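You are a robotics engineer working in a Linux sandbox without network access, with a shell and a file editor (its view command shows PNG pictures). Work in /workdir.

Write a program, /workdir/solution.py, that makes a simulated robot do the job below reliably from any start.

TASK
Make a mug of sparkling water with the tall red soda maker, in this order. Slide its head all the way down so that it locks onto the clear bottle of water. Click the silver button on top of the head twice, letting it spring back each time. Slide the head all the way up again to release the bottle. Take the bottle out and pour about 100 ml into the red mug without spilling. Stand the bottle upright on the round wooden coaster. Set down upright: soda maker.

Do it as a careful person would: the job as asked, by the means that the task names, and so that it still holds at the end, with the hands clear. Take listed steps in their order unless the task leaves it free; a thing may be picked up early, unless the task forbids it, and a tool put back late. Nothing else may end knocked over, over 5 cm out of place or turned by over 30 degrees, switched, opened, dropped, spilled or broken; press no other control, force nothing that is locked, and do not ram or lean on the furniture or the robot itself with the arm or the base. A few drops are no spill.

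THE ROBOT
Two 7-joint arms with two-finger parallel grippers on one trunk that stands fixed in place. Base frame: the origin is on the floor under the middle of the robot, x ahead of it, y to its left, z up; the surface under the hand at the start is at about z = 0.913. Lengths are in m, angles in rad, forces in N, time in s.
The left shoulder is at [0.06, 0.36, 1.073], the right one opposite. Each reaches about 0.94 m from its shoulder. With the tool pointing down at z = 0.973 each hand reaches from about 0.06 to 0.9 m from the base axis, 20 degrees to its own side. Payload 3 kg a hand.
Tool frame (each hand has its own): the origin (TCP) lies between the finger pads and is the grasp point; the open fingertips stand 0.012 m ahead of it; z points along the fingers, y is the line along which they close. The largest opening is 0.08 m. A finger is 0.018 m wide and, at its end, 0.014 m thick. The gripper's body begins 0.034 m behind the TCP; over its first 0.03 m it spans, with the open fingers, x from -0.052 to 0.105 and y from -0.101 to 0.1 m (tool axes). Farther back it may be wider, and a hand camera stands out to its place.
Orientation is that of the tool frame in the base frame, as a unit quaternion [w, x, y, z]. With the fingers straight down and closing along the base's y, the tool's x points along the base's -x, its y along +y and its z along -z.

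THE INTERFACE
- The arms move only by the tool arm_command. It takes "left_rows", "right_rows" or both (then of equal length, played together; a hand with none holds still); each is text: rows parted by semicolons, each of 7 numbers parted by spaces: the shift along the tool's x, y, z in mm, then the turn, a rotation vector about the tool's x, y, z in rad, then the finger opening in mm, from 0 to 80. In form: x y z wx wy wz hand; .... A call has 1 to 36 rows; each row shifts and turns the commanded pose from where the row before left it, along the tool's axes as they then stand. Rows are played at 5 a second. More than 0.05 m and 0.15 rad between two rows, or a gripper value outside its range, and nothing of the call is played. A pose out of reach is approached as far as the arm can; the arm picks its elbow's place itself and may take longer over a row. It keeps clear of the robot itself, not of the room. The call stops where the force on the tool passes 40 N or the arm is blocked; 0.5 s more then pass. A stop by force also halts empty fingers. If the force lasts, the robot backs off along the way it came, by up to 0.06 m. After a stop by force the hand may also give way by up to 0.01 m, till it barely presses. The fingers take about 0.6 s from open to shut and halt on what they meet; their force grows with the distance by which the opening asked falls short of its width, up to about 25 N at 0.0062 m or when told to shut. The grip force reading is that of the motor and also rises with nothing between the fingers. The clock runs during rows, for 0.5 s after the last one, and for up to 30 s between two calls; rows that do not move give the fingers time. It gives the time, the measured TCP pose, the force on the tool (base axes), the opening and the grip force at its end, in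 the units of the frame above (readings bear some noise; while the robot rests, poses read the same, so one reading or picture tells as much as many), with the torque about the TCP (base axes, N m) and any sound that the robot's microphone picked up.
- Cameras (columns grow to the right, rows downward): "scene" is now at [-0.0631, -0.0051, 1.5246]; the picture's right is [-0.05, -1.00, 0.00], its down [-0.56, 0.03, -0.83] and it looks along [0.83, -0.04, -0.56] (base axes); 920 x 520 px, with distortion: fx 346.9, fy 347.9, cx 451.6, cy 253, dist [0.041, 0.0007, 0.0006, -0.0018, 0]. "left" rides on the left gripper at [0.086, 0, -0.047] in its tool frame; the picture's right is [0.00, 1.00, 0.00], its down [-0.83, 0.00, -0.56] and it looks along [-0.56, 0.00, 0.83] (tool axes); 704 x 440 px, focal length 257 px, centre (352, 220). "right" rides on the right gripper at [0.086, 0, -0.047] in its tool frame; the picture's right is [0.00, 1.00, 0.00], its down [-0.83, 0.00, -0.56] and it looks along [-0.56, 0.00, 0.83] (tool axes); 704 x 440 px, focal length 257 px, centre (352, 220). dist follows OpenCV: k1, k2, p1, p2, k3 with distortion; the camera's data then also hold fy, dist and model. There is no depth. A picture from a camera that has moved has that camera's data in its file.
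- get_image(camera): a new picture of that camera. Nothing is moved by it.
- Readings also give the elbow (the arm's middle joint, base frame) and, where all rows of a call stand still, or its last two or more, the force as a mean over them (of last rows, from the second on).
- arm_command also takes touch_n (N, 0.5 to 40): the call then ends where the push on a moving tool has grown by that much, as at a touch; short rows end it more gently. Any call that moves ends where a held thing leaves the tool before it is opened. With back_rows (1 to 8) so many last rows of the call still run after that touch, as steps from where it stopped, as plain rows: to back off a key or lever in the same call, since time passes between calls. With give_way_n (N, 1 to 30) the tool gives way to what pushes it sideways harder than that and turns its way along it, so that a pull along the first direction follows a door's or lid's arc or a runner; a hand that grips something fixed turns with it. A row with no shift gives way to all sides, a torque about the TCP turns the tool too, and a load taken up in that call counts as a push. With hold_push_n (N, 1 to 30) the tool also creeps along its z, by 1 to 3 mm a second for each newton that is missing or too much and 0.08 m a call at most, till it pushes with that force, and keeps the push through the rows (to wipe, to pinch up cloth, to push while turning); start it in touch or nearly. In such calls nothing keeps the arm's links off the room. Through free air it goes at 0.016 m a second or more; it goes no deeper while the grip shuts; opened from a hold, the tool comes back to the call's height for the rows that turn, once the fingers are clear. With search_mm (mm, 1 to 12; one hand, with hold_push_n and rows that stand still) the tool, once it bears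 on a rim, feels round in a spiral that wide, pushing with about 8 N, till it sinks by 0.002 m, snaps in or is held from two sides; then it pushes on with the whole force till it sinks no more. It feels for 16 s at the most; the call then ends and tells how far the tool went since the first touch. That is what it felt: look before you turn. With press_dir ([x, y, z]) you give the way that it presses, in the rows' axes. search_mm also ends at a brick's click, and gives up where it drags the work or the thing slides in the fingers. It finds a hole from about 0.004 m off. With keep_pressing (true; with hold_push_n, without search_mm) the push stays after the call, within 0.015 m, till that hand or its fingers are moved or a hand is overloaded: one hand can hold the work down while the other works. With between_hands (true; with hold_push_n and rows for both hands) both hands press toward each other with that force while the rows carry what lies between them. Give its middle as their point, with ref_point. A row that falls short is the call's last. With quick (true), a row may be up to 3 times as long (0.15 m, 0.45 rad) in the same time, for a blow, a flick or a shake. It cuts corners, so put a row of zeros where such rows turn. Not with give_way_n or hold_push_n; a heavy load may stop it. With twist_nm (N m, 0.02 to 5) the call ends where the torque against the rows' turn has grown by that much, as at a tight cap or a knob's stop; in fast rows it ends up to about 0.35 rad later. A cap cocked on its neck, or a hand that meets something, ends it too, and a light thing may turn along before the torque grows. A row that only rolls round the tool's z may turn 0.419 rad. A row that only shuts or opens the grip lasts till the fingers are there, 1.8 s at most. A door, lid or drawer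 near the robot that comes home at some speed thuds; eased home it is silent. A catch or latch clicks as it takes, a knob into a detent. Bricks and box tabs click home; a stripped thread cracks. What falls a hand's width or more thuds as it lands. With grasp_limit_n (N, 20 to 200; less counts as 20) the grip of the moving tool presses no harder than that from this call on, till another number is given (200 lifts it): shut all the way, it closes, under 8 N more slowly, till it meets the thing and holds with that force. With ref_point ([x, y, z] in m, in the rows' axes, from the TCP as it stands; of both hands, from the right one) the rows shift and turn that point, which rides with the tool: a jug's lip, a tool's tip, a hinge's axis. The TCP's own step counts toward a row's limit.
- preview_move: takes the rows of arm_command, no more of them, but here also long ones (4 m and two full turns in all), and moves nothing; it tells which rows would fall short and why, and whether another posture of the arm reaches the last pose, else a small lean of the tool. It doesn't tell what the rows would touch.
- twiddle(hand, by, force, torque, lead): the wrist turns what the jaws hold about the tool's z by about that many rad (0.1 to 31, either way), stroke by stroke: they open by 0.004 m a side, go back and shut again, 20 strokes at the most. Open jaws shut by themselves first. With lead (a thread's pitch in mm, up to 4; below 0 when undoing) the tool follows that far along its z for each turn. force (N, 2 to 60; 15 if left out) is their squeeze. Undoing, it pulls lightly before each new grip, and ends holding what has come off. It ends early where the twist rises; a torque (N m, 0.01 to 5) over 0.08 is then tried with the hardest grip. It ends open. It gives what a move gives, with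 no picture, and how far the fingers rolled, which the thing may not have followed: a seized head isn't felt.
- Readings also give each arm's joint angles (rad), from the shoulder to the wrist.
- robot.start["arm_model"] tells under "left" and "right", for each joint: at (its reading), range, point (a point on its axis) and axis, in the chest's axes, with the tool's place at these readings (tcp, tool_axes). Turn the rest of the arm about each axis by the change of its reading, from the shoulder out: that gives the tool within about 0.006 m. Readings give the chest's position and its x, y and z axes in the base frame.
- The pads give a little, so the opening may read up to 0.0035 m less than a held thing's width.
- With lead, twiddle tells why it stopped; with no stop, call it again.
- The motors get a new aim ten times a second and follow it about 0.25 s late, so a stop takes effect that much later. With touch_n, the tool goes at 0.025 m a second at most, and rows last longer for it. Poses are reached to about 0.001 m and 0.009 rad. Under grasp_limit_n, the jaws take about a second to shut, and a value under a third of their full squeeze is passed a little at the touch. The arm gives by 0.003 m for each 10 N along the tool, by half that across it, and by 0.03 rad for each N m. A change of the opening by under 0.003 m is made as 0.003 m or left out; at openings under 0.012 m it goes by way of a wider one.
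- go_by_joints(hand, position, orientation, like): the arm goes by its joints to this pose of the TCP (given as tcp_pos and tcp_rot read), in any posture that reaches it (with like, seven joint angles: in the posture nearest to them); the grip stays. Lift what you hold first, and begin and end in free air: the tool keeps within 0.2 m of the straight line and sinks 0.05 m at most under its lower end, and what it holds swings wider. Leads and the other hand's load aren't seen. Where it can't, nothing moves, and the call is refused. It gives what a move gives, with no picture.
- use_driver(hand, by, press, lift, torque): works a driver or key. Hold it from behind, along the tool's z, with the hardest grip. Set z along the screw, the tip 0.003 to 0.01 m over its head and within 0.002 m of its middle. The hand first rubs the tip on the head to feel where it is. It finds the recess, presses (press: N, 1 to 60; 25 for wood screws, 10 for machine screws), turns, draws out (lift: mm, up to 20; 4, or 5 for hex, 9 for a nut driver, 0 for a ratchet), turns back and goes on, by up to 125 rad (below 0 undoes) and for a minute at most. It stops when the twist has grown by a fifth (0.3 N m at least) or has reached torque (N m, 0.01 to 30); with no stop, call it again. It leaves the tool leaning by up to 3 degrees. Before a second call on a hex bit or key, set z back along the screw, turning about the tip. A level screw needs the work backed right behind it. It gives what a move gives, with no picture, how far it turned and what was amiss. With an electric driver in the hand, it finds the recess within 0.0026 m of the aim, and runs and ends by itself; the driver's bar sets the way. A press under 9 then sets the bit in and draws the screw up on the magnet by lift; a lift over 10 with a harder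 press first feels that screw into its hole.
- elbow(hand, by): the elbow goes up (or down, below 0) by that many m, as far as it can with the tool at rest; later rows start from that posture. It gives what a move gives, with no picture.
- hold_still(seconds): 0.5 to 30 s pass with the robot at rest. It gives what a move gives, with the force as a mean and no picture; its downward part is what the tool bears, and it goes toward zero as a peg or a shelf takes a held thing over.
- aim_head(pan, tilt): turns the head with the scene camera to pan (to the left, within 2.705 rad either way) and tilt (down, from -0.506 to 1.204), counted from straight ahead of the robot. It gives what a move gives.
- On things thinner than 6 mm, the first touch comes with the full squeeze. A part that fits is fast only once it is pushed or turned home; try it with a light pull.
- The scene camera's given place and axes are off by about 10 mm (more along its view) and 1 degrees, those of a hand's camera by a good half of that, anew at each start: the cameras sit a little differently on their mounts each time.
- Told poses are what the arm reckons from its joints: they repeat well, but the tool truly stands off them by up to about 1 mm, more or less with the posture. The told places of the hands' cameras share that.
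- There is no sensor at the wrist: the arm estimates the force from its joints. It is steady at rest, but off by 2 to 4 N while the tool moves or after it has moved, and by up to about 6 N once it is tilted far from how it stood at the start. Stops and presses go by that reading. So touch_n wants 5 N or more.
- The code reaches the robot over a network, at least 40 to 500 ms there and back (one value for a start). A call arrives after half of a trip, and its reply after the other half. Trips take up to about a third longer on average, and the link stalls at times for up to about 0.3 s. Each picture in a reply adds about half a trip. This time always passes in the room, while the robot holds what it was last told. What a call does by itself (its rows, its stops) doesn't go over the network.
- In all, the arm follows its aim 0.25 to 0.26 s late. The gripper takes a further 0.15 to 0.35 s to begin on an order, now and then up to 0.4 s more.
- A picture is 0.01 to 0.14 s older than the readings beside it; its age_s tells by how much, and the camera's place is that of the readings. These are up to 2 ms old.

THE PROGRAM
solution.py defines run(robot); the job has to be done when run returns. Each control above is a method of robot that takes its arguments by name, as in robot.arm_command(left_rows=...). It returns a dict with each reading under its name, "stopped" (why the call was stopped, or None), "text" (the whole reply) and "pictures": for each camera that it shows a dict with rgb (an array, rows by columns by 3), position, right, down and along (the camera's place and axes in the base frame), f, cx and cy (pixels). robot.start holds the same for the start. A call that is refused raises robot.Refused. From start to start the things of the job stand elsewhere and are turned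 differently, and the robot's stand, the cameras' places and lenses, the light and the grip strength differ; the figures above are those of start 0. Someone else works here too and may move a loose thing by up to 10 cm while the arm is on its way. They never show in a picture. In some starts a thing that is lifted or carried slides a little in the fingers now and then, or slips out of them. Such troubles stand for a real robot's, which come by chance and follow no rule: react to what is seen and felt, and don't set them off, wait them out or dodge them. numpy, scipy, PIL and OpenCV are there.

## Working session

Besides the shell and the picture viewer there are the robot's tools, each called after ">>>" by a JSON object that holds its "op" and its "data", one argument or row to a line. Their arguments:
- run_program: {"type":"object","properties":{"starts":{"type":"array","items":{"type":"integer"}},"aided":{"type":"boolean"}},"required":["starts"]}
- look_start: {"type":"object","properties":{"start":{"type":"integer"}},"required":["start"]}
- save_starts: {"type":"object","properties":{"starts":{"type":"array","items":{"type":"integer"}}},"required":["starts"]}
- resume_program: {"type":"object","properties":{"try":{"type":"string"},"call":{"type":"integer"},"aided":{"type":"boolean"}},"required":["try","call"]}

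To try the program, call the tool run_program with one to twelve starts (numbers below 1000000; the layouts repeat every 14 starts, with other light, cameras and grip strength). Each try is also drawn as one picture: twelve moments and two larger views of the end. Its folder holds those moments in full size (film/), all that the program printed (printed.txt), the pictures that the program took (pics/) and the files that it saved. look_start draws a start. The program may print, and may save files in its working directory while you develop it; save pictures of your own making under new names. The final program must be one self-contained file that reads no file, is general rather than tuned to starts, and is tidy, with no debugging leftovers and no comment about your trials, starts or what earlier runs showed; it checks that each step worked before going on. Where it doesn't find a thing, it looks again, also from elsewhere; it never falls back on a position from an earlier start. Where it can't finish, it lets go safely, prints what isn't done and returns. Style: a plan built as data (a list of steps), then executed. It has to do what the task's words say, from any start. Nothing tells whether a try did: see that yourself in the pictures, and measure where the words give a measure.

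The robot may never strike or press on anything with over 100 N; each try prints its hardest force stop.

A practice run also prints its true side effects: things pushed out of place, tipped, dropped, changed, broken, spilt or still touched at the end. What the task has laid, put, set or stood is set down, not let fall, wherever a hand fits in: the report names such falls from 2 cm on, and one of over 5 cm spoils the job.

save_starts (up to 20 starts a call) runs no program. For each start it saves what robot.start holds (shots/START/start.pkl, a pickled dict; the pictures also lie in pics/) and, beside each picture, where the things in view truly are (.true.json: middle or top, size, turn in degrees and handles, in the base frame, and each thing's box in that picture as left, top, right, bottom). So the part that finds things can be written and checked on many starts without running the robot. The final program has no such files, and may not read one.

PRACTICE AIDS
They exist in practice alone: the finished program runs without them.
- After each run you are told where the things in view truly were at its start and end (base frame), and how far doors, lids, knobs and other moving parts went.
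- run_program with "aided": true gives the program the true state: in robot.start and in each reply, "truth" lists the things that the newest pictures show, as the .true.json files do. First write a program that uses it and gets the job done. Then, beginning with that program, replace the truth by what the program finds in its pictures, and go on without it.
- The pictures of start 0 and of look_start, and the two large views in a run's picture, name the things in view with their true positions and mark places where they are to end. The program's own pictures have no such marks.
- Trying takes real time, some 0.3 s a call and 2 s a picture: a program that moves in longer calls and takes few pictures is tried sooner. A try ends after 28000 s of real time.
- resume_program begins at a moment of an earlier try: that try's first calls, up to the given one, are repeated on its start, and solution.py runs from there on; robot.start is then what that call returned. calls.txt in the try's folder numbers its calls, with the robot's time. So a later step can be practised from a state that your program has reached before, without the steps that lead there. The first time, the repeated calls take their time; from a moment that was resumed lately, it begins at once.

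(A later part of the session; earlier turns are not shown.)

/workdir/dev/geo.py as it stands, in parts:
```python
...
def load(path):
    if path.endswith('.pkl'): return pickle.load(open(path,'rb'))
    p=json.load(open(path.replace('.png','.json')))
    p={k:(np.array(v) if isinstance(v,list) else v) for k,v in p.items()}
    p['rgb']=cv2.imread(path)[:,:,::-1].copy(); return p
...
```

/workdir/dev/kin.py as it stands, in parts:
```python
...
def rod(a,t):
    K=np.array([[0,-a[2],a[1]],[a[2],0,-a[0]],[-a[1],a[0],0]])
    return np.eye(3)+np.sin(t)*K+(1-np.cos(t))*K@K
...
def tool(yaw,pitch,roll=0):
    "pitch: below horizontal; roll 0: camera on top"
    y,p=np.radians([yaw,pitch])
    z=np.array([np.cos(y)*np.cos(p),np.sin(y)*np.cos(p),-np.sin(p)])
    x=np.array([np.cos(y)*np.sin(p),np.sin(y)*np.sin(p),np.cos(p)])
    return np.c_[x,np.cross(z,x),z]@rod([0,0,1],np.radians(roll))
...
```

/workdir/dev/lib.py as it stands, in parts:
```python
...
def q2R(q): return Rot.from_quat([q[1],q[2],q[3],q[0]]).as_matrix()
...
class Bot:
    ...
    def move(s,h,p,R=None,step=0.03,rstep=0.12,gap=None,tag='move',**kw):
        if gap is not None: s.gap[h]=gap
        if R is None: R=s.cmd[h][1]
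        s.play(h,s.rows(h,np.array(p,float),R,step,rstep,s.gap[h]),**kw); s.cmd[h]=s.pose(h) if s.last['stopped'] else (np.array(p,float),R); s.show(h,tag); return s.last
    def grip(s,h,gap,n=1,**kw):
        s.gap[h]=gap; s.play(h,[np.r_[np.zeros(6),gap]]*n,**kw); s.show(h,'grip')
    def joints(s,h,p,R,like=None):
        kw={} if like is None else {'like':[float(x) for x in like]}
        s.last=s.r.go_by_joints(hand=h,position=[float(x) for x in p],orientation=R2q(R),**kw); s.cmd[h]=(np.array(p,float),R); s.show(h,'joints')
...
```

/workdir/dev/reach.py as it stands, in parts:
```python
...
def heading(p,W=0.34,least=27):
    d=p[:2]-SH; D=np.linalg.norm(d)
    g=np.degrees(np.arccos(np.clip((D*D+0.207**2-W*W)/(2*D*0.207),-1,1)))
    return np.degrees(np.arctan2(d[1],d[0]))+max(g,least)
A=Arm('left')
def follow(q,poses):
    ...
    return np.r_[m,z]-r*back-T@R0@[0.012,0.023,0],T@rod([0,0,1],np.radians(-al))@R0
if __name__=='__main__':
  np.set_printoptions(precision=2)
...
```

```bash
cd /workdir; ls runs/013_start1/pics | head -8; ls runs/013_start1/pics | wc -l; cat runs/013_start1/pics/$(ls runs/013_start1/pics | grep json | sed -n 5p); echo; df -h /workdir | tail -1; python - <<'EOF'
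import sys,pickle; sys.path.insert(0,'dev')
p=pickle.load(open('runs/013_start1/l85.pkl','rb')); print({k:v for k,v in p.items() if k!='rgb'})
p=pickle.load(open('runs/013_start1/send.pkl','rb')); print({k:v for k,v in p.items() if k!='rgb'})
s=pickle.load(open('shots/0/start.pkl','rb')); print(s.keys()); print(s['text'][:1500])
EOF
```

```text
004_left.json
004_left.png
019_left.json
019_left.png
022_right.json
022_right.png
025_right.json
025_right.png
40
{"position": [0.2165, -0.2302, 1.135], "right": [-0.0761, -0.1165, -0.9903], "down": [-0.0332, 0.9928, -0.1143], "along": [0.9966, 0.0243, -0.0794], "f": 256.8, "cx": 352.0, "cy": 220.0, "age_s": 0.042}
/dev/vda        252G  1.9G   80G   3% /
{'position': array([ 0.2157, -0.2318,  1.1321]), 'right': array([-0.0486, -0.0762, -0.9959]), 'down': array([-0.0308,  0.9967, -0.0748]), 'along': array([ 0.9983,  0.0271, -0.0509]), 'f': 256.8, 'cx': 352.0, 'cy': 220.0, 'age_s': 0.031}
{'position': array([-0.0957, -0.0371,  1.488 ]), 'right': array([-0.4777, -0.8785,  0.    ]), 'down': array([-0.7396,  0.4021, -0.5397]), 'along': array([ 0.4741, -0.2578, -0.8419]), 'f': 349.1, 'cx': 451.6, 'cy': 253.0, 'fy': 350.2, 'dist': array([ 0.041 ,  0.0007,  0.0006, -0.0018,  0.    ]), 'model': 'radial', 'age_s': 0.028}
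dict_keys(['stopped', 'text', 't', 'left_tcp_pos', 'left_tcp_rot', 'left_force', 'left_ft_torque', 'left_finger_gap', 'left_gripper_force', 'left_joint angles', 'left_elbow', 'right_tcp_pos', 'right_tcp_rot', 'right_force', 'right_ft_torque', 'right_finger_gap', 'right_gripper_force', 'right_joint angles', 'right_elbow', 'chest position', 'chest axes', 'head pan, tilt', 'pictures', 'arm_model'])
t: 0.0
left_tcp_pos: [0.5731, 0.3599, 1.306]
left_tcp_rot: [0.0, 0.0, 1.0, 0.0]
left_force: [0.0, 0.0, 0.0]
left_ft_torque: [0.0, 0.0, 0.0]
left_finger_gap: 0.08
left_gripper_force: 0.1
left_joint angles: [0.044, -0.101, -0.04, 1.58, -0.003, 1.663, 0.003]
left_elbow: [0.1102, 0.3609, 1.3962]
right_tcp_pos: [0.2793, -0.1866, 1.5309]
right_tcp_rot: [0.0, 0.0, 1.0, 0.0]
right_force: [0.0, 0.0, 0.0]
right_ft_torque: [0.0, 0.0, 0.0]
right_finger_gap: 0.08
right_gripper_force: 0.1
right_joint angles: [0.515, -0.283, 0.089, 1.025, 0.037, 2.398, 0.628]
right_elbow: [0.048, -0.3581, 1.399]
chest position: [0.0001, 0.0, 1.073]
chest axes: [[1.0, 0.0, 0.0], [0.0, 1.0, 0.0], [0.0, 0.0, 1.0]]
head pan, tilt: [-0.051, 0.597]
```

```bash
cd /workdir; cat > solution.py <<'EOF'
import sys,json,pickle; sys.path.insert(0,'/workdir/dev')
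from lib import *
from reach import heading
up=np.array([0,0,1.]); X=np.array([1.,0,0])
def run(robot):
    b=Bot(robot); h='left'; b.show=lambda *a:None
    shots={}; seen={}
    def get(n):
        l=[t for t in b.last['truth'] if t['name']==n and (n!='mug' or t['centre'][0]<.52)]
        if l: seen[n]=l[0]
        return seen.get(n)
    def xy(n): return np.array(get(n)['centre'])*[1,1,0]
    def pic(name,cam='left'):
        b.last=r=robot.get_image(camera=cam); p=dict(r['pictures'][cam]); p['rgb']=cv2.imencode('.png',p['rgb'])[1]
        for n in ['mug','coaster','soda maker bottle','soda maker button']: get(n)
        shots[name]=dict(pic=p,pose=b.pose(h),gap=r['left_finger_gap'],t=r['t'],truth=dict(seen),q=r['left_joint angles'])
        pickle.dump(shots,open('shots.pkl','wb'))
    def note(tag):
        l=b.last; p,R=b.pose(h); t=get('soda maker bottle')
        extra=[x[:60] for x in l['text'].split('\n') if not x.startswith(('t:','left_','right_','chest','head pan','left joints','right joints'))]
        print(tag,l['t'],round(p[2],4),np.round(R.T@(np.array(t['centre'])-p)*1000).astype(int).tolist(),l[h+'_finger_gap'],extra,file=log,flush=True)
    log=open('log.txt','w')
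    def mv(tag,*a,**k):
        b.move(h,*a,**k); note(tag)
    for n in ['mug','coaster','soda maker bottle']: get(n)
    pr=b.pose('right')[0]
    b.move('right',[pr[0]*.5+.15,pr[1]*.5-.25,1.47],step=0.04); b.move('right',[0.25,-0.62,1.42],step=0.04)
    pl=b.pose(h)[0]; b.move(h,[0.38,0.36,1.43],step=0.04)
    b.joints(h,np.array([0.42,0.36,1.40]),tool(30,0),like=[0.7,-0.3,-0.3,2.2,-2.0,0.6,-0.8]); note('neutral')
    robot.aim_head(pan=0,tilt=0.7); pic('scene','scene'); pic('neutral')
    c=xy('soda maker bottle'); bear=np.degrees(np.arctan2(c[1]-.36,c[0]-.06)); g=-18 if -18-bear>=15 else 18
    R=tool(g,0); f=R[:,2]
    mv('v1',c-.22*X+up*1.37,R,step=0.04); pic('v1')
    mv('v2',c-.11*X+up*1.345,tool(g,20),gap=0); pic('v2')
    mv('over',c-.072*X+up*1.30,R)
    mv('down',c-.072*X+up*1.19,step=0.01,touch_n=12)
    mv('off',c-.072*X+up*1.25); mv('v3',c-.11*X+up*1.275,tool(g,22)); pic('v3')
    mv('btn',c-.005*f+up*1.25,tool(g,22)); mv('btn',c-.005*f+up*1.238,step=0.005)
    for k in range(2):
        mv('click',c-.005*f+up*1.221,step=0.0015,touch_n=8); mv('rel',c-.005*f+up*1.238,step=0.005)
    mv('a',c-.005*f+up*1.25); mv('a',c-.12*X+up*1.25,R); mv('a',c-.12*X+up*1.16); mv('a',c-.072*X+up*1.16,step=0.015)
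    mv('lift',c-.072*X+up*1.262,step=0.01,touch_n=16)
    mv('a',c-.072*X+up*1.235,step=0.01); mv('a',c-.125*X+up*1.235)
    mv('v4',c-.125*X+up*1.335,tool(g,20)); pic('v4'); pic('scene2','scene')
    mv('a',c-.14*X+up*1.2,R,gap=80); mv('a',c-.11*f+up*1.14); pic('g110')
    mv('a',c-.04*f+up*1.14); pic('g40'); mv('a',c-.015*f+up*1.14,step=0.01); pic('g15')
    mv('a',c-.004*f+up*1.14,step=0.006); b.grip(h,0); note('grip'); pic('held')
    mv('a',c-.004*f+up*1.145,step=0.003); mv('out',c-.14*X+up*1.145,step=0.015); pic('out')
    mv('high',c-.14*X+up*1.315,step=0.025); pic('high'); pic('scene3','scene')
    m=xy('mug'); y=heading(m,0.38,35); R0=tool(y,0); f=R0[:,2]; r=R0[:,1]
    def pose(t,fwd,back,z,al):
        T=rod(f,np.radians(t)); R=T@rod(up,np.radians(-al))@R0
        return m+fwd*f-back*r+z*up-T@(0.013*up+0.025*r)-0.004*R[:,2],R
    mv('carry',*pose(0,-.05,.08,1.328,0),step=0.03); pic('carry'); pic('scene4','scene')
    mv('t60',*pose(60,-.05,.03,1.22,12),step=0.02,rstep=0.08); pic('t60')
    mv('t72',*pose(72,-.02,.012,1.13,12),step=0.02,rstep=0.06); pic('t72')
    for t in [75,78,80,81.5,83,84.5,86]:
        mv('p',*pose(t,-.005,.012,1.07,12),step=0.01,rstep=0.03); pic('p%g'%t)
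        if t>80: b.last=robot.hold_still(seconds=0.6); pic('q%g'%t)
    mv('stop',*pose(75,-.005,.012,1.07,12),rstep=0.1); b.last=robot.hold_still(seconds=1.5); pic('stop')
    mv('t60',*pose(50,-.005,.04,1.2,12),step=0.02,rstep=0.08)
    mv('t0',*pose(0,-.005,.10,1.27,0),step=0.02,rstep=0.08); pic('after'); pic('scene5','scene')
    k=xy('coaster'); R=tool(heading(k,0.38),0); f=R[:,2]
    mv('k1',k+up*1.25,tool(heading(k,0.38),0),step=0.03); pic('k1')
    mv('k2',k-0.09*f+up*1.16); pic('k2'); k=xy('coaster')
    mv('a',k-.004*f+up*1.145); mv('set',k-.004*f+up*1.11,step=0.002,touch_n=6)
    b.grip(h,80); pic('open'); z=b.pose(h)[0][2]; mv('b',k-0.04*f+up*z); pic('b40'); mv('b',k-.09*f+up*1.2); pic('b90'); pic('scene6','scene')
EOF
```

```text
(no output)
```

>>> {"op": "run_program", "data": {
  "starts": [14,15,16,17,18,19],
  "aided": true
}}

```text
start 14: the program crashed; ended at 6 s after 4 calls; force stops 0; side effects: none; picture: runs/015_start14/film.png
truly, at the start (base frame, m): soda maker head middle [0.786, -0.17, 1.266], slid to 0.0 (shut 0.0, open 0.083); soda maker button middle [0.78, -0.17, 1.297], slid to -0.0 (shut 0.0, open 0.004); soda maker bottle middle [0.78, -0.17, 1.043], turned -90.0 degrees; mug middle [0.342, -0.189, 0.961], turned -87.0 degrees; coaster middle [0.415, 0.179, 0.916], turned -32.0 degrees; batter jug middle [0.54, 0.444, 0.973], turned -120.0 degrees; waffle iron lid middle [0.768, 0.36, 0.995], turned to -0.0 degrees (shut 0.0, open 100.0); waffle iron switch middle [0.634, 0.339, 0.935], turned to 0.0 degrees (shut 0.0, open 38.0); citrus press lever middle [0.822, 0.06, 1.316], turned to -75.0 degrees (shut -75.0, open 0.0); lemon half middle [0.54, 0.25, 0.931], turned -90.0 degrees; water filter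 tap middle [0.774, 0.63, 1.094], turned to -0.0 degrees (shut 0.0, open 38.0); waffle iron middle [0.771, 0.36, 0.945], turned -90.0 degrees; water glass middle [0.57, 0.6, 0.963], turned -90.0 degrees; orange half middle [0.56, 0.16, 0.931], turned -90.0 degrees; filter tank middle [0.883, 0.63, 1.158], turned -90.0 degrees
truly, at the end (base frame, m): soda maker head middle [0.786, -0.17, 1.266], slid to 0.0 (shut 0.0, open 0.083); soda maker button middle [0.78, -0.17, 1.297], slid to -0.0 (shut 0.0, open 0.004); soda maker bottle middle [0.78, -0.17, 1.043], turned -90.0 degrees; mug middle [0.342, -0.189, 0.961], turned -87.0 degrees; coaster middle [0.415, 0.179, 0.916], turned -32.0 degrees
truly, parts that move: soda maker head slides from 0 (shut) to 83 (open) mm: 0 at the start, 0 to 0 on the way, 0 at the end; soda maker button slides from 0 (shut) to 4 (open) mm: -0 at the start, -0 to -0 on the way, -0 at the end; waffle iron lid turns from 0 (shut) to 100 (open) degrees: -0 at the start, -0 to -0 on the way, -0 at the end; waffle iron switch turns from 0 (shut) to 38 (open) degrees: 0 at the start, 0 to 0 on the way, 0 at the end; citrus press lever turns from -75 (shut) to 0 (open) degrees: -75 at the start, -75 to -75 on the way, -75 at the end; water filter tap turns from 0 (shut) to 38 (open) degrees: -0 at the start, -0 to -0 on the way, -0 at the end
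Traceback (most recent call last):
  File "solution.py", line 29, in run
    b.joints(h,np.array([0.42,0.36,1.40]),tool(30,0),like=[0.7,-0.3,-0.3,2.2,-2.0,0.6,-0.8]); note('neutral')
    ~~~~~~~~^^^^^^^^^^^^^^^^^^^^^^^^^^^^^^^^^^^^^^^^^^^^^^^^^^^^^^^^^^^^^^^^^^^^^^^^^^^^^^^^
  File "/workdir/dev/lib.py", line 39, in joints
    s.last=s.r.go_by_joints(hand=h,position=[float(x) for x in p],orientation=R2q(R),**kw); s.cmd[h]=(np.array(p,float),R); s.show(h,'joints')
           ~~~~~~~~~~~~~~~~^^^^^^^^^^^^^^^^^^^^^^^^^^^^^^^^^^^^^^^^^^^^^^^^^^^^^^^^^^^^^^^
Refused: it found no way there; nothing moved

start 15: the program crashed; ended at 6 s after 4 calls; force stops 0; side effects: none; picture: runs/015_start15/film.png
truly, at the start (base frame, m): soda maker head middle [0.786, -0.07, 1.266], slid to 0.0 (shut 0.0, open 0.083); soda maker button middle [0.78, -0.07, 1.297], slid to -0.0 (shut 0.0, open 0.004); soda maker bottle middle [0.78, -0.07, 1.043], turned -90.0 degrees; mug middle [0.295, -0.211, 0.961], turned -58.0 degrees; coaster middle [0.412, 0.222, 0.916], turned 157.0 degrees
truly, at the end (base frame, m): soda maker head middle [0.786, -0.07, 1.266], slid to 0.0 (shut 0.0, open 0.083); soda maker button middle [0.78, -0.07, 1.297], slid to -0.0 (shut 0.0, open 0.004); soda maker bottle middle [0.78, -0.07, 1.043], turned -90.0 degrees; mug middle [0.295, -0.211, 0.961], turned -58.0 degrees; coaster middle [0.412, 0.222, 0.916], turned 157.0 degrees
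truly, parts that move: soda maker head slides from 0 (shut) to 83 (open) mm: 0 at the start, 0 to 0 on the way, 0 at the end; soda maker button slides from 0 (shut) to 4 (open) mm: -0 at the start, -0 to -0 on the way, -0 at the end
Traceback (most recent call last):
  File "solution.py", line 29, in run
    b.joints(h,np.array([0.42,0.36,1.40]),tool(30,0),like=[0.7,-0.3,-0.3,2.2,-2.0,0.6,-0.8]); note('neutral')
    ~~~~~~~~^^^^^^^^^^^^^^^^^^^^^^^^^^^^^^^^^^^^^^^^^^^^^^^^^^^^^^^^^^^^^^^^^^^^^^^^^^^^^^^^
  File "/workdir/dev/lib.py", line 39, in joints
    s.last=s.r.go_by_joints(hand=h,position=[float(x) for x in p],orientation=R2q(R),**kw); s.cmd[h]=(np.array(p,float),R); s.show(h,'joints')
           ~~~~~~~~~~~~~~~~^^^^^^^^^^^^^^^^^^^^^^^^^^^^^^^^^^^^^^^^^^^^^^^^^^^^^^^^^^^^^^^
Refused: it found no way there; nothing moved

start 16: the program crashed; ended at 7 s after 4 calls; force stops 0; side effects: none; picture: runs/015_start16/film.png
truly, at the start (base frame, m): soda maker head middle [0.786, 0.03, 1.266], slid to 0.0 (shut 0.0, open 0.083); soda maker button middle [0.78, 0.03, 1.297], slid to -0.0 (shut 0.0, open 0.004); soda maker bottle middle [0.78, 0.03, 1.043], turned -90.0 degrees; mug middle [0.246, -0.196, 0.961], turned -107.0 degrees; coaster middle [0.433, 0.327, 0.916], turned -115.0 degrees
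truly, at the end (base frame, m): soda maker head middle [0.786, 0.03, 1.266], slid to 0.0 (shut 0.0, open 0.083); soda maker button middle [0.78, 0.03, 1.297], slid to -0.0 (shut 0.0, open 0.004); soda maker bottle middle [0.78, 0.03, 1.043], turned -90.0 degrees; mug middle [0.246, -0.196, 0.961], turned -107.0 degrees; coaster middle [0.433, 0.327, 0.916], turned -115.0 degrees
truly, parts that move: soda maker head slides from 0 (shut) to 83 (open) mm: 0 at the start, 0 to 0 on the way, 0 at the end; soda maker button slides from 0 (shut) to 4 (open) mm: -0 at the start, -0 to -0 on the way, -0 at the end
Traceback (most recent call last):
  File "solution.py", line 29, in run
    b.joints(h,np.array([0.42,0.36,1.40]),tool(30,0),like=[0.7,-0.3,-0.3,2.2,-2.0,0.6,-0.8]); note('neutral')
    ~~~~~~~~^^^^^^^^^^^^^^^^^^^^^^^^^^^^^^^^^^^^^^^^^^^^^^^^^^^^^^^^^^^^^^^^^^^^^^^^^^^^^^^^
  File "/workdir/dev/lib.py", line 39, in joints
    s.last=s.r.go_by_joints(hand=h,position=[float(x) for x in p],orientation=R2q(R),**kw); s.cmd[h]=(np.array(p,float),R); s.show(h,'joints')
           ~~~~~~~~~~~~~~~~^^^^^^^^^^^^^^^^^^^^^^^^^^^^^^^^^^^^^^^^^^^^^^^^^^^^^^^^^^^^^^^
Refused: it found no way there; nothing moved

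start 17: the program crashed; ended at 6 s after 4 calls; force stops 0; side effects: none; picture: runs/015_start17/film.png
truly, at the start (base frame, m): soda maker head middle [0.786, 0.23, 1.266], slid to 0.0 (shut 0.0, open 0.083); soda maker button middle [0.78, 0.23, 1.297], slid to -0.0 (shut 0.0, open 0.004); soda maker bottle middle [0.78, 0.23, 1.043], turned -90.0 degrees; mug middle [0.392, 0.078, 0.961], turned 169.0 degrees; coaster middle [0.431, 0.328, 0.916], turned 172.0 degrees; mug middle [0.529, -0.393, 0.961], turned -130.0 degrees; coffee bean jar middle [0.62, -0.26, 0.973], turned -90.0 degrees; sponge middle [0.67, -0.4, 0.929]; coffee mill crank middle [0.81, -0.148, 1.038], turned to -0.0 degrees (shut 0.0, open 360.0); ground coffee glass middle [0.76, -0.23, 0.951], turned -90.0 degrees; teaspoon middle [0.558, -0.17, 0.918], turned -82.0 degrees; coffee mill hopper middle [0.81, -0.02, 1.171], turned -90.0 degrees
truly, at the end (base frame, m): soda maker head middle [0.786, 0.23, 1.266], slid to 0.0 (shut 0.0, open 0.083); soda maker button middle [0.78, 0.23, 1.297], slid to -0.0 (shut 0.0, open 0.004); soda maker bottle middle [0.78, 0.23, 1.043], turned -90.0 degrees; mug middle [0.392, 0.078, 0.961], turned 169.0 degrees; coaster middle [0.431, 0.328, 0.916], turned 172.0 degrees
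truly, parts that move: soda maker head slides from 0 (shut) to 83 (open) mm: 0 at the start, 0 to 0 on the way, 0 at the end; soda maker button slides from 0 (shut) to 4 (open) mm: -0 at the start, -0 to -0 on the way, -0 at the end; coffee mill crank turns from 0 (shut) to 360 (open) degrees: -0 at the start, -0 to -0 on the way, -0 at the end
Traceback (most recent call last):
  File "solution.py", line 29, in run
    b.joints(h,np.array([0.42,0.36,1.40]),tool(30,0),like=[0.7,-0.3,-0.3,2.2,-2.0,0.6,-0.8]); note('neutral')
    ~~~~~~~~^^^^^^^^^^^^^^^^^^^^^^^^^^^^^^^^^^^^^^^^^^^^^^^^^^^^^^^^^^^^^^^^^^^^^^^^^^^^^^^^
  File "/workdir/dev/lib.py", line 39, in joints
    s.last=s.r.go_by_joints(hand=h,position=[float(x) for x in p],orientation=R2q(R),**kw); s.cmd[h]=(np.array(p,float),R); s.show(h,'joints')
           ~~~~~~~~~~~~~~~~^^^^^^^^^^^^^^^^^^^^^^^^^^^^^^^^^^^^^^^^^^^^^^^^^^^^^^^^^^^^^^^
Refused: it found no way there; nothing moved

start 18: the program crashed; ended at 6 s after 4 calls; force stops 0; side effects: none; picture: runs/015_start18/film.png
truly, at the start (base frame, m): soda maker head middle [0.836, -0.02, 1.266], slid to 0.0 (shut 0.0, open 0.083); soda maker button middle [0.83, -0.02, 1.297], slid to -0.0 (shut 0.0, open 0.004); soda maker bottle middle [0.83, -0.02, 1.043], turned -90.0 degrees; mug middle [0.34, -0.337, 0.961], turned -67.0 degrees; coaster middle [0.363, 0.103, 0.916], turned -95.0 degrees
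truly, at the end (base frame, m): soda maker head middle [0.836, -0.02, 1.266], slid to 0.0 (shut 0.0, open 0.083); soda maker button middle [0.83, -0.02, 1.297], slid to -0.0 (shut 0.0, open 0.004); soda maker bottle middle [0.83, -0.02, 1.043], turned -90.0 degrees; mug middle [0.34, -0.337, 0.961], turned -67.0 degrees; coaster middle [0.363, 0.103, 0.916], turned -95.0 degrees
truly, parts that move: soda maker head slides from 0 (shut) to 83 (open) mm: 0 at the start, 0 to 0 on the way, 0 at the end; soda maker button slides from 0 (shut) to 4 (open) mm: -0 at the start, -0 to -0 on the way, -0 at the end
Traceback (most recent call last):
  File "solution.py", line 29, in run
    b.joints(h,np.array([0.42,0.36,1.40]),tool(30,0),like=[0.7,-0.3,-0.3,2.2,-2.0,0.6,-0.8]); note('neutral')
    ~~~~~~~~^^^^^^^^^^^^^^^^^^^^^^^^^^^^^^^^^^^^^^^^^^^^^^^^^^^^^^^^^^^^^^^^^^^^^^^^^^^^^^^^
  File "/workdir/dev/lib.py", line 39, in joints
    s.last=s.r.go_by_joints(hand=h,position=[float(x) for x in p],orientation=R2q(R),**kw); s.cmd[h]=(np.array(p,float),R); s.show(h,'joints')
           ~~~~~~~~~~~~~~~~^^^^^^^^^^^^^^^^^^^^^^^^^^^^^^^^^^^^^^^^^^^^^^^^^^^^^^^^^^^^^^^
Refused: it found no way there; nothing moved

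start 19: the program crashed; ended at 6 s after 4 calls; force stops 0; side effects: none; picture: runs/015_start19/film.png
truly, at the start (base frame, m): soda maker head middle [0.786, -0.07, 1.266], slid to 0.0 (shut 0.0, open 0.083); soda maker button middle [0.78, -0.07, 1.297], slid to -0.0 (shut 0.0, open 0.004); soda maker bottle middle [0.78, -0.07, 1.043], turned -90.0 degrees; mug middle [0.303, -0.231, 0.961], turned 175.0 degrees; coaster middle [0.254, -0.019, 0.916], turned -155.0 degrees; citrus press lever middle [0.822, 0.16, 1.316], turned to -75.0 degrees (shut -75.0, open 0.0); waffle iron lid middle [0.768, 0.46, 0.995], turned to -0.0 degrees (shut 0.0, open 100.0); lemon half middle [0.54, 0.35, 0.931], turned -90.0 degrees; waffle iron switch middle [0.634, 0.439, 0.935], turned to 0.0 degrees (shut 0.0, open 38.0); batter jug middle [0.54, 0.544, 0.973], turned -120.0 degrees; orange half middle [0.56, 0.26, 0.931], turned -90.0 degrees; orange half middle [0.55, 0.17, 0.931], turned -90.0 degrees; waffle iron middle [0.771, 0.46, 0.945], turned -90.0 degrees
truly, at the end (base frame, m): soda maker head middle [0.786, -0.07, 1.266], slid to 0.0 (shut 0.0, open 0.083); soda maker button middle [0.78, -0.07, 1.297], slid to -0.0 (shut 0.0, open 0.004); soda maker bottle middle [0.78, -0.07, 1.043], turned -90.0 degrees; mug middle [0.303, -0.231, 0.961], turned 175.0 degrees; coaster middle [0.254, -0.019, 0.916], turned -155.0 degrees
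truly, parts that move: soda maker head slides from 0 (shut) to 83 (open) mm: 0 at the start, 0 to 0 on the way, 0 at the end; soda maker button slides from 0 (shut) to 4 (open) mm: -0 at the start, -0 to -0 on the way, -0 at the end; citrus press lever turns from -75 (shut) to 0 (open) degrees: -75 at the start, -75 to -75 on the way, -75 at the end; waffle iron lid turns from 0 (shut) to 100 (open) degrees: -0 at the start, -0 to -0 on the way, -0 at the end; waffle iron switch turns from 0 (shut) to 38 (open) degrees: 0 at the start, 0 to 0 on the way, 0 at the end
Traceback (most recent call last):
  File "solution.py", line 29, in run
    b.joints(h,np.array([0.42,0.36,1.40]),tool(30,0),like=[0.7,-0.3,-0.3,2.2,-2.0,0.6,-0.8]); note('neutral')
    ~~~~~~~~^^^^^^^^^^^^^^^^^^^^^^^^^^^^^^^^^^^^^^^^^^^^^^^^^^^^^^^^^^^^^^^^^^^^^^^^^^^^^^^^
  File "/workdir/dev/lib.py", line 39, in joints
    s.last=s.r.go_by_joints(hand=h,position=[float(x) for x in p],orientation=R2q(R),**kw); s.cmd[h]=(np.array(p,float),R); s.show(h,'joints')
           ~~~~~~~~~~~~~~~~^^^^^^^^^^^^^^^^^^^^^^^^^^^^^^^^^^^^^^^^^^^^^^^^^^^^^^^^^^^^^^^
Refused: it found no way there; nothing moved
```

```bash
cd /workdir; cat > /tmp/t.py <<'EOF'
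import sys; sys.path.insert(0,'/workdir/dev')
from reach import *
np.set_printoptions(precision=2)
for s in (0,1,3):
  st=pickle.load(open(f'/workdir/shots/{s}/start.pkl','rb')); q0=np.array(st['left_joint angles']); R0=q2R(st['left_tcp_rot'])
  for name,poses in [('A',[(np.array([.45,.36,1.42]),R0),(np.array([.48,.40,1.38]),tool(70,0)),(np.array([.52,.30,1.38]),tool(30,0))]),
     ('B',[(np.array([.45,.36,1.42]),R0),(np.array([.50,.36,1.38]),tool(45,10))]),
     ('C',[(np.array([.45,.30,1.42]),R0),(np.array([.50,.30,1.38]),tool(90,45)),(np.array([.52,.30,1.38]),tool(30,0))])]:
    q=q0; out=[]
    for p in poses:
        q,w=follow(q,[p])
        if q is None: out.append('FAIL'); break
        out.append(w)
    print(s,name,out,q,None if q is None else A.fk(q)[2][3])
EOF
python /tmp/t.py
```

```text
0 A [(1.15, 6), (0.72, 4), (0.63, 4)] [ 0.45 -0.7  -0.06  2.41 -1.71  0.94 -1.39] [-0.06  0.42  1.37]
0 B [(1.15, 6), (0.68, 4)] [ 0.36 -0.71 -0.01  2.36 -1.42  1.13 -1.56] [-0.07  0.41  1.37]
0 C [(1.15, 6), (0.93, 6), (0.63, 4)] [ 0.35 -0.69  0.    2.41 -1.68  0.89 -1.39] [-0.07  0.41  1.37]
1 A [(0.77, 6), (0.73, 4), (0.62, 4)] [ 0.76 -0.73 -0.25  2.42 -1.8   1.12 -1.43] [-0.03  0.48  1.36]
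1 B [(0.77, 6), (0.68, 4)] [ 0.67 -0.73 -0.2   2.36 -1.54  1.31 -1.55] [-0.05  0.47  1.36]
1 C [(0.77, 6), (0.92, 6), (0.62, 4)] [ 0.66 -0.71 -0.19  2.41 -1.77  1.06 -1.41] [-0.05  0.46  1.36]
3 A [(0.77, 6), (0.73, 4), (0.62, 4)] [ 0.78 -0.73 -0.27  2.42 -1.81  1.13 -1.43] [-0.03  0.48  1.36]
3 B [(0.77, 6), (0.68, 4)] [ 0.69 -0.73 -0.21  2.36 -1.55  1.32 -1.55] [-0.04  0.47  1.36]
3 C [(0.78, 6), (0.92, 6), (0.62, 4)] [ 0.67 -0.72 -0.2   2.41 -1.78  1.07 -1.42] [-0.04  0.46  1.36]
```

```bash
cd /workdir; python - <<'EOF'
s=open('solution.py').read()
s=s.replace("b.move(h,[0.38,0.36,1.43],step=0.04)","b.move(h,[0.45,0.36,1.42],step=0.04)")
s=s.replace("b.joints(h,np.array([0.42,0.36,1.40]),tool(30,0),like=[0.7,-0.3,-0.3,2.2,-2.0,0.6,-0.8]); note('neutral')","mv('neutral',np.array([0.50,0.36,1.38]),tool(45,10))")
s=s.replace("def run(robot):\n","def run(robot):\n    try: go(robot)\n    except Exception as e: print(repr(e)[:150])\ndef go(robot):\n")
open('solution.py','w').write(s)
EOF
```

```text
(no output)
```

>>> {"op": "run_program", "data": {
  "starts": [15],
  "aided": true
}}

```text
start 15: the program ran to its end; ended at 13 s after 6 calls; force stops 0; side effects: none; picture: runs/016_start15/film.png
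truly, at the start (base frame, m): soda maker head middle [0.786, -0.07, 1.266], slid to 0.0 (shut 0.0, open 0.083); soda maker button middle [0.78, -0.07, 1.297], slid to -0.0 (shut 0.0, open 0.004); soda maker bottle middle [0.78, -0.07, 1.043], turned -90.0 degrees; mug middle [0.295, -0.211, 0.961], turned -58.0 degrees; coaster middle [0.412, 0.222, 0.916], turned 157.0 degrees
truly, at the end (base frame, m): soda maker head middle [0.786, -0.07, 1.266], slid to 0.0 (shut 0.0, open 0.083); soda maker button middle [0.78, -0.07, 1.297], slid to -0.0 (shut 0.0, open 0.004); soda maker bottle middle [0.78, -0.07, 1.043], turned -90.0 degrees; mug middle [0.295, -0.211, 0.961], turned -58.0 degrees; coaster middle [0.412, 0.222, 0.916], turned 157.0 degrees; citrus press lever middle [0.822, 0.16, 1.316], turned to -75.0 degrees (shut -75.0, open 0.0)
truly, parts that move: soda maker head slides from 0 (shut) to 83 (open) mm: 0 at the start, 0 to 0 on the way, 0 at the end; soda maker button slides from 0 (shut) to 4 (open) mm: -0 at the start, -0 to -0 on the way, -0 at the end; citrus press lever turns from -75 (shut) to 0 (open) degrees: -75 at the start, -75 to -75 on the way, -75 at the end
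KeyError('left_tcp_pos')
```

```bash
cd /workdir; grep -v "^a " runs/016_start15/log.txt | cut -c1-200
```

```text
neutral 11.3 1.379 [-344, 505, -49] 0.0799 []
```

```bash
cd /workdir; python - <<'EOF'
s=open('solution.py').read()
s=s.replace("b.last=r=robot.get_image(camera=cam); p=","r=robot.get_image(camera=cam); b.last={**b.last,**r}; r=b.last; p=")
s=s.replace("    except Exception as e: print(repr(e)[:150])","    except Exception as e:\n        import traceback; print(traceback.format_exc()[-400:])")
open('solution.py','w').write(s)
EOF
```

```text
(no output)
```

>>> {"op": "run_program", "data": {
  "starts": [15],
  "aided": true
}}

```text
start 15: the program ran to its end; ended at 122 s after 97 calls; force stops 0; side effects: none; picture: runs/017_start15/film.png
truly, at the start (base frame, m): soda maker head middle [0.786, -0.07, 1.266], slid to 0.0 (shut 0.0, open 0.083); soda maker button middle [0.78, -0.07, 1.297], slid to -0.0 (shut 0.0, open 0.004); soda maker bottle middle [0.78, -0.07, 1.043], turned -90.0 degrees; mug middle [0.295, -0.211, 0.961], turned -58.0 degrees; coaster middle [0.412, 0.222, 0.916], turned 157.0 degrees
truly, at the end (base frame, m): soda maker head middle [0.786, -0.07, 1.266], slid to 0.0 (shut 0.0, open 0.083); soda maker button middle [0.78, -0.07, 1.297], slid to -0.0 (shut 0.0, open 0.004); soda maker bottle middle [0.415, 0.221, 1.029], turned -55.0 degrees; mug middle [0.295, -0.211, 0.961], turned -58.0 degrees; coaster middle [0.412, 0.222, 0.916], turned 157.0 degrees; orange half middle [0.55, 0.17, 0.931], turned -90.0 degrees; press glass middle [0.56, 0.06, 0.956], turned -90.0 degrees; orange half middle [0.56, 0.26, 0.931], turned -90.0 degrees; lemon half middle [0.54, 0.35, 0.931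], turned -90.0 degrees; water pitcher middle [0.564, -0.187, 0.998], turned -110.0 degrees
truly, parts that move: soda maker head slides from 0 (shut) to 83 (open) mm: 0 at the start, 0 to 83 on the way, 0 at the end; soda maker button slides from 0 (shut) to 4 (open) mm: -0 at the start, -0 to 3.6 on the way, -0 at the end; citrus press lever turns from -75 (shut) to 0 (open) degrees: -75 at the start, -75 to -75 on the way, -75 at the end; coffee mill crank turns from 0 (shut) to 360 (open) degrees: -0 at the start, -0 to -0 on the way, -0 at the end; waffle iron switch turns from 0 (shut) to 38 (open) degrees: 0 at the start, 0 to 0 on the way, 0 at the end
```

```bash
cd /workdir; grep -v "^a " runs/017_start15/log.txt | cut -c1-200
```

```text
neutral 11.3 1.3795 [-349, 503, -46] 0.0799 []
v1 16.3 1.3696 [-326, 69, 209] 0.0799 []
v2 18.0 1.346 [-248, 34, 202] 0.0 []
over 19.6 1.3008 [-258, 23, 69] 0.0 []
down 24.9 1.2 [-157, 22, 68] 0.0 ['stopped in row 12 (left hand): the force on the tool changed']
off 26.1 1.2499 [-207, 23, 69] 0.0 []
v3 27.6 1.2742 [-175, 35, 184] 0.0 []
btn 29.3 1.2497 [-189, 1, 83] 0.0 []
btn 30.6 1.2375 [-178, 1, 77] 0.0 []
click 33.7 1.2283 [-170, 0, 74] 0.0 ['heard: click', 'stopped in row 12 (left hand): the force on the tool changed']
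rel 34.8 1.2369 [-178, 1, 78] 0.0 []
click 37.7 1.2286 [-170, 1, 74] 0.0 ['heard: click', 'stopped in row 11 (left hand): the force on the tool changed']
rel 38.9 1.2375 [-179, 0, 77] 0.0 []
lift 49.5 1.2552 [-212, 22, 69] 0.0 ['stopped in row 11 (left hand): the force on the tool changed']
v4 53.4 1.335 [-233, 39, 212] 0.0 []
grip 63.6 1.1396 [-97, 1, 5] 0.0514 []
out 67.7 1.1457 [-97, 1, 5] 0.0514 []
high 70.1 1.3165 [-96, 0, 4] 0.0514 []
carry 73.8 1.3175 [-96, 1, 5] 0.0514 []
t60 77.9 1.2391 [-97, 4, 4] 0.0511 []
t72 79.9 1.1536 [-97, 4, 5] 0.0511 []
p 82.3 1.0936 [-96, 3, 4] 0.0511 []
p 83.9 1.0952 [-96, 4, 4] 0.0511 []
p 85.3 1.0955 [-96, 4, 5] 0.0511 []
p 86.5 1.0957 [-97, 3, 4] 0.0511 []
p 89.4 1.0963 [-96, 4, 4] 0.0511 []
p 92.2 1.0968 [-97, 4, 4] 0.0511 []
p 95.0 1.0972 [-97, 4, 4] 0.0509 []
stop 98.1 1.0945 [-97, 4, 4] 0.0509 []
t60 102.7 1.2137 [-97, 3, 4] 0.0509 []
t0 105.7 1.2594 [-97, 3, 5] 0.0509 []
k1 109.9 1.2535 [-96, 2, 5] 0.0509 []
k2 111.9 1.1633 [-96, 2, 5] 0.0509 []
set 117.1 1.1262 [-96, 2, 5] 0.0509 ['stopped in row 14 (left hand): the force on the tool changed']
b 119.8 1.1263 [-97, 5, 42] 0.0799 []
b 121.4 1.1998 [-170, 5, 93] 0.0799 []
```

```bash
cd /workdir; cat > dev/shots.py <<'EOF'
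import pickle,cv2,numpy as np,glob,sys
def load(run):
    S=pickle.load(open(glob.glob(f'/workdir/runs/{run}*/shots.pkl')[0],'rb'))
    for s in S.values(): s['pic']['rgb']=cv2.imdecode(s['pic']['rgb'],1)
    return S
def sheet(ims,cols,sc,out='/workdir/dev/m1.png',gamma=0.85):
    o=[]
    H=max(i.shape[0] for n,i in ims); W=max(i.shape[1] for n,i in ims)
    for n,i in ims:
        if i.ndim==2: i=np.dstack([i]*3)
        i=(255*(np.clip(i[:,:,::-1],0,255)/255)**gamma).astype(np.uint8)
        i=cv2.copyMakeBorder(i,0,H-i.shape[0],0,W-i.shape[1],cv2.BORDER_CONSTANT)
        i=cv2.resize(i,None,fx=sc,fy=sc,interpolation=cv2.INTER_CUBIC if sc>1 else cv2.INTER_AREA); cv2.putText(i,str(n),(3,12),0,0.45,(0,255,255)); o.append(i)
    while len(o)%cols: o.append(o[0]*0)
    cv2.imwrite(out,np.vstack([np.hstack(o[i:i+cols]) for i in range(0,len(o),cols)]))
if __name__=='__main__':
    S=load(sys.argv[1]); sheet([(n,S[n]['pic']['rgb']) for n in sys.argv[4:]],int(sys.argv[2]),float(sys.argv[3]))
EOF
python dev/shots.py 017 4 0.62 neutral v1 v2 v3 g110 g40 g15 held high carry t60 t72 p83 q84.5 q86 stop after k1 k2 b40
```

```text
(no output)
```

View /workdir/dev/m1.png

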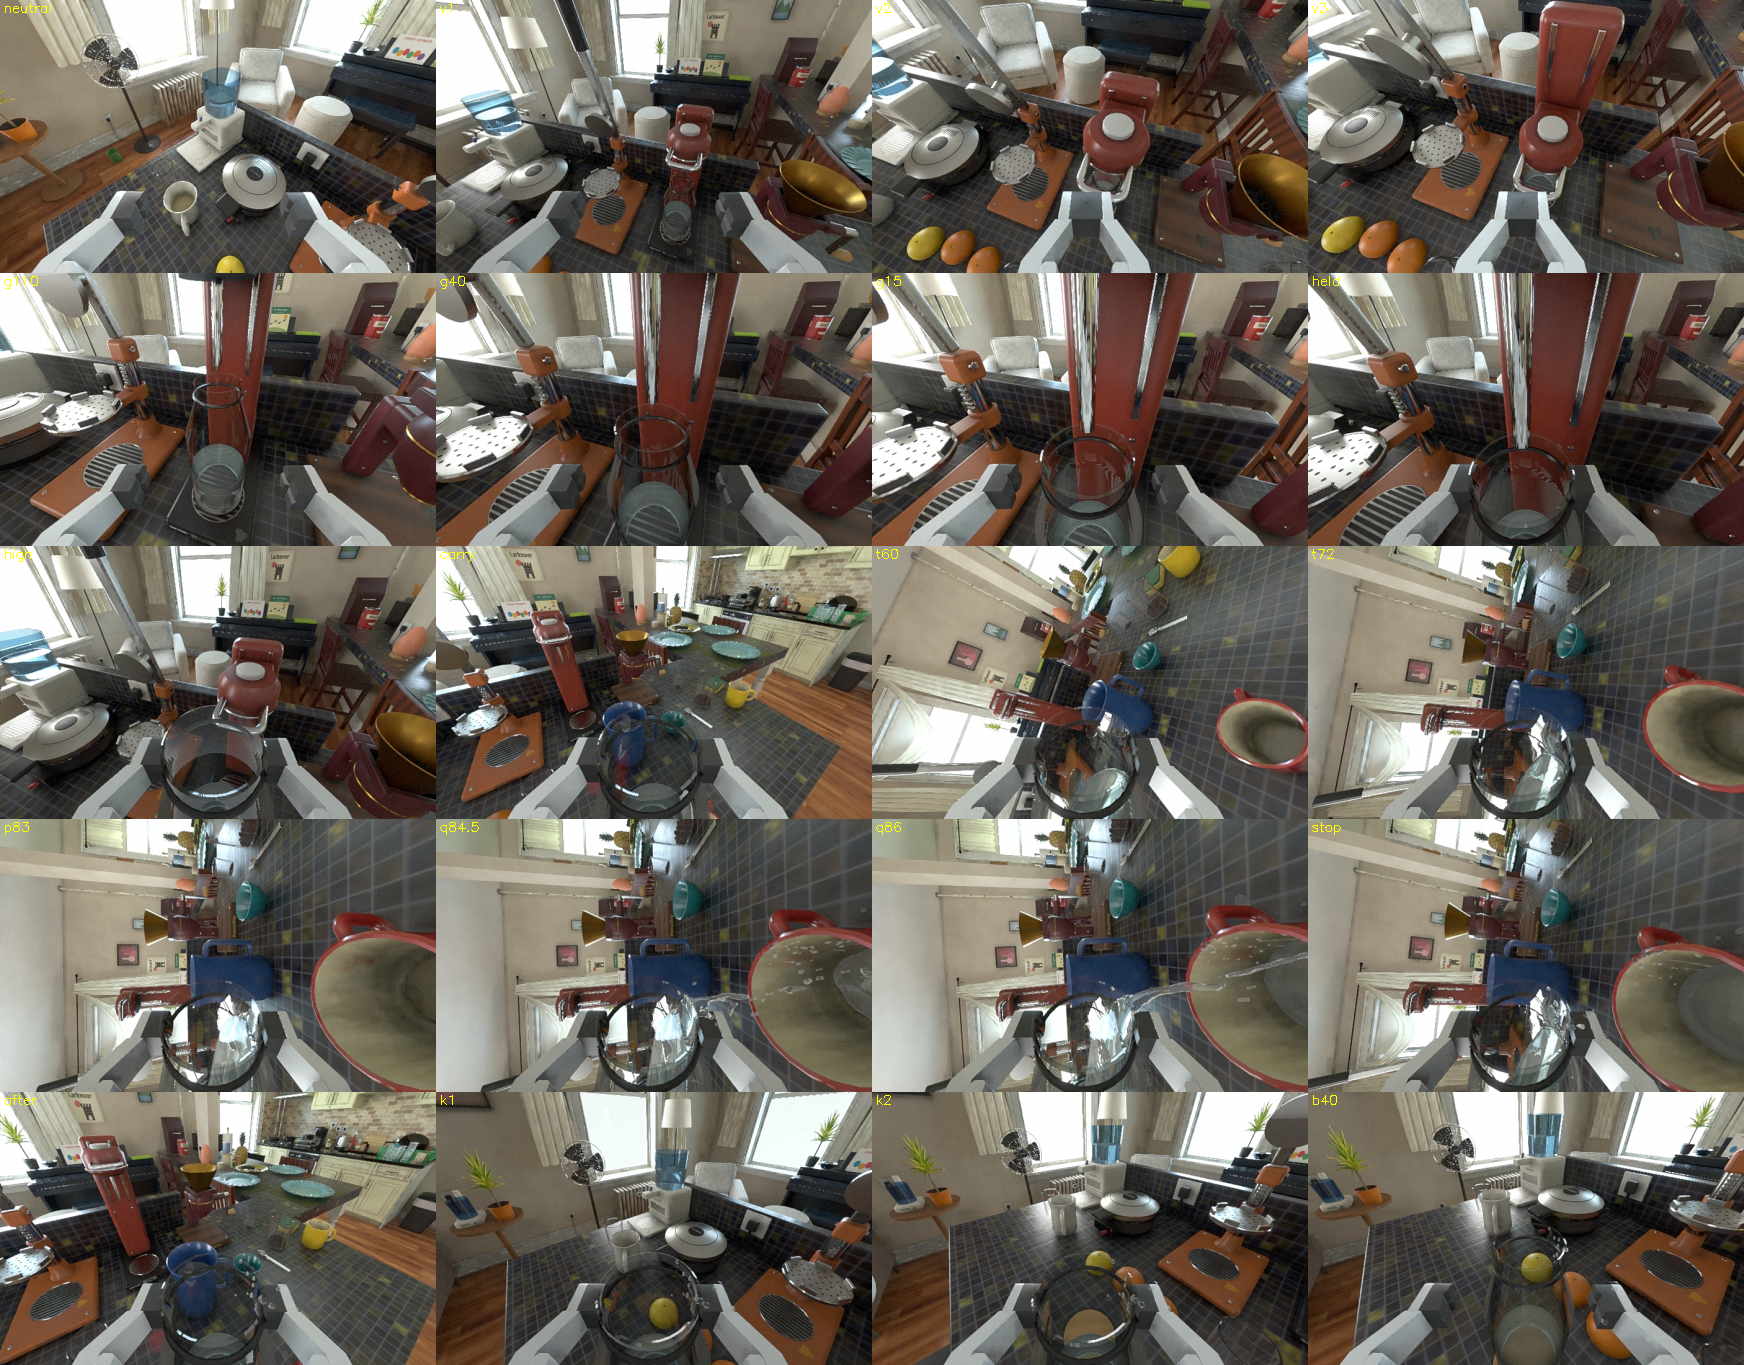

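```bash
cd /workdir; python - <<'EOF'
import sys; sys.path.insert(0,'dev')
from shots import *
S=load('017')
a=[(n,cv2.resize(S[n]['pic']['rgb'],None,fx=.62,fy=.62,interpolation=cv2.INTER_AREA)) for n in ['scene','scene2','scene3','scene4','scene5','scene6']]
a+=[(n,cv2.resize(S[n]['pic']['rgb'][225:440,162:542],None,fx=1.5,fy=1.5)) for n in ['k2','open','b40']]
sheet(a,3,1,gamma=0.75)
EOF
```

```text
(no output)
```

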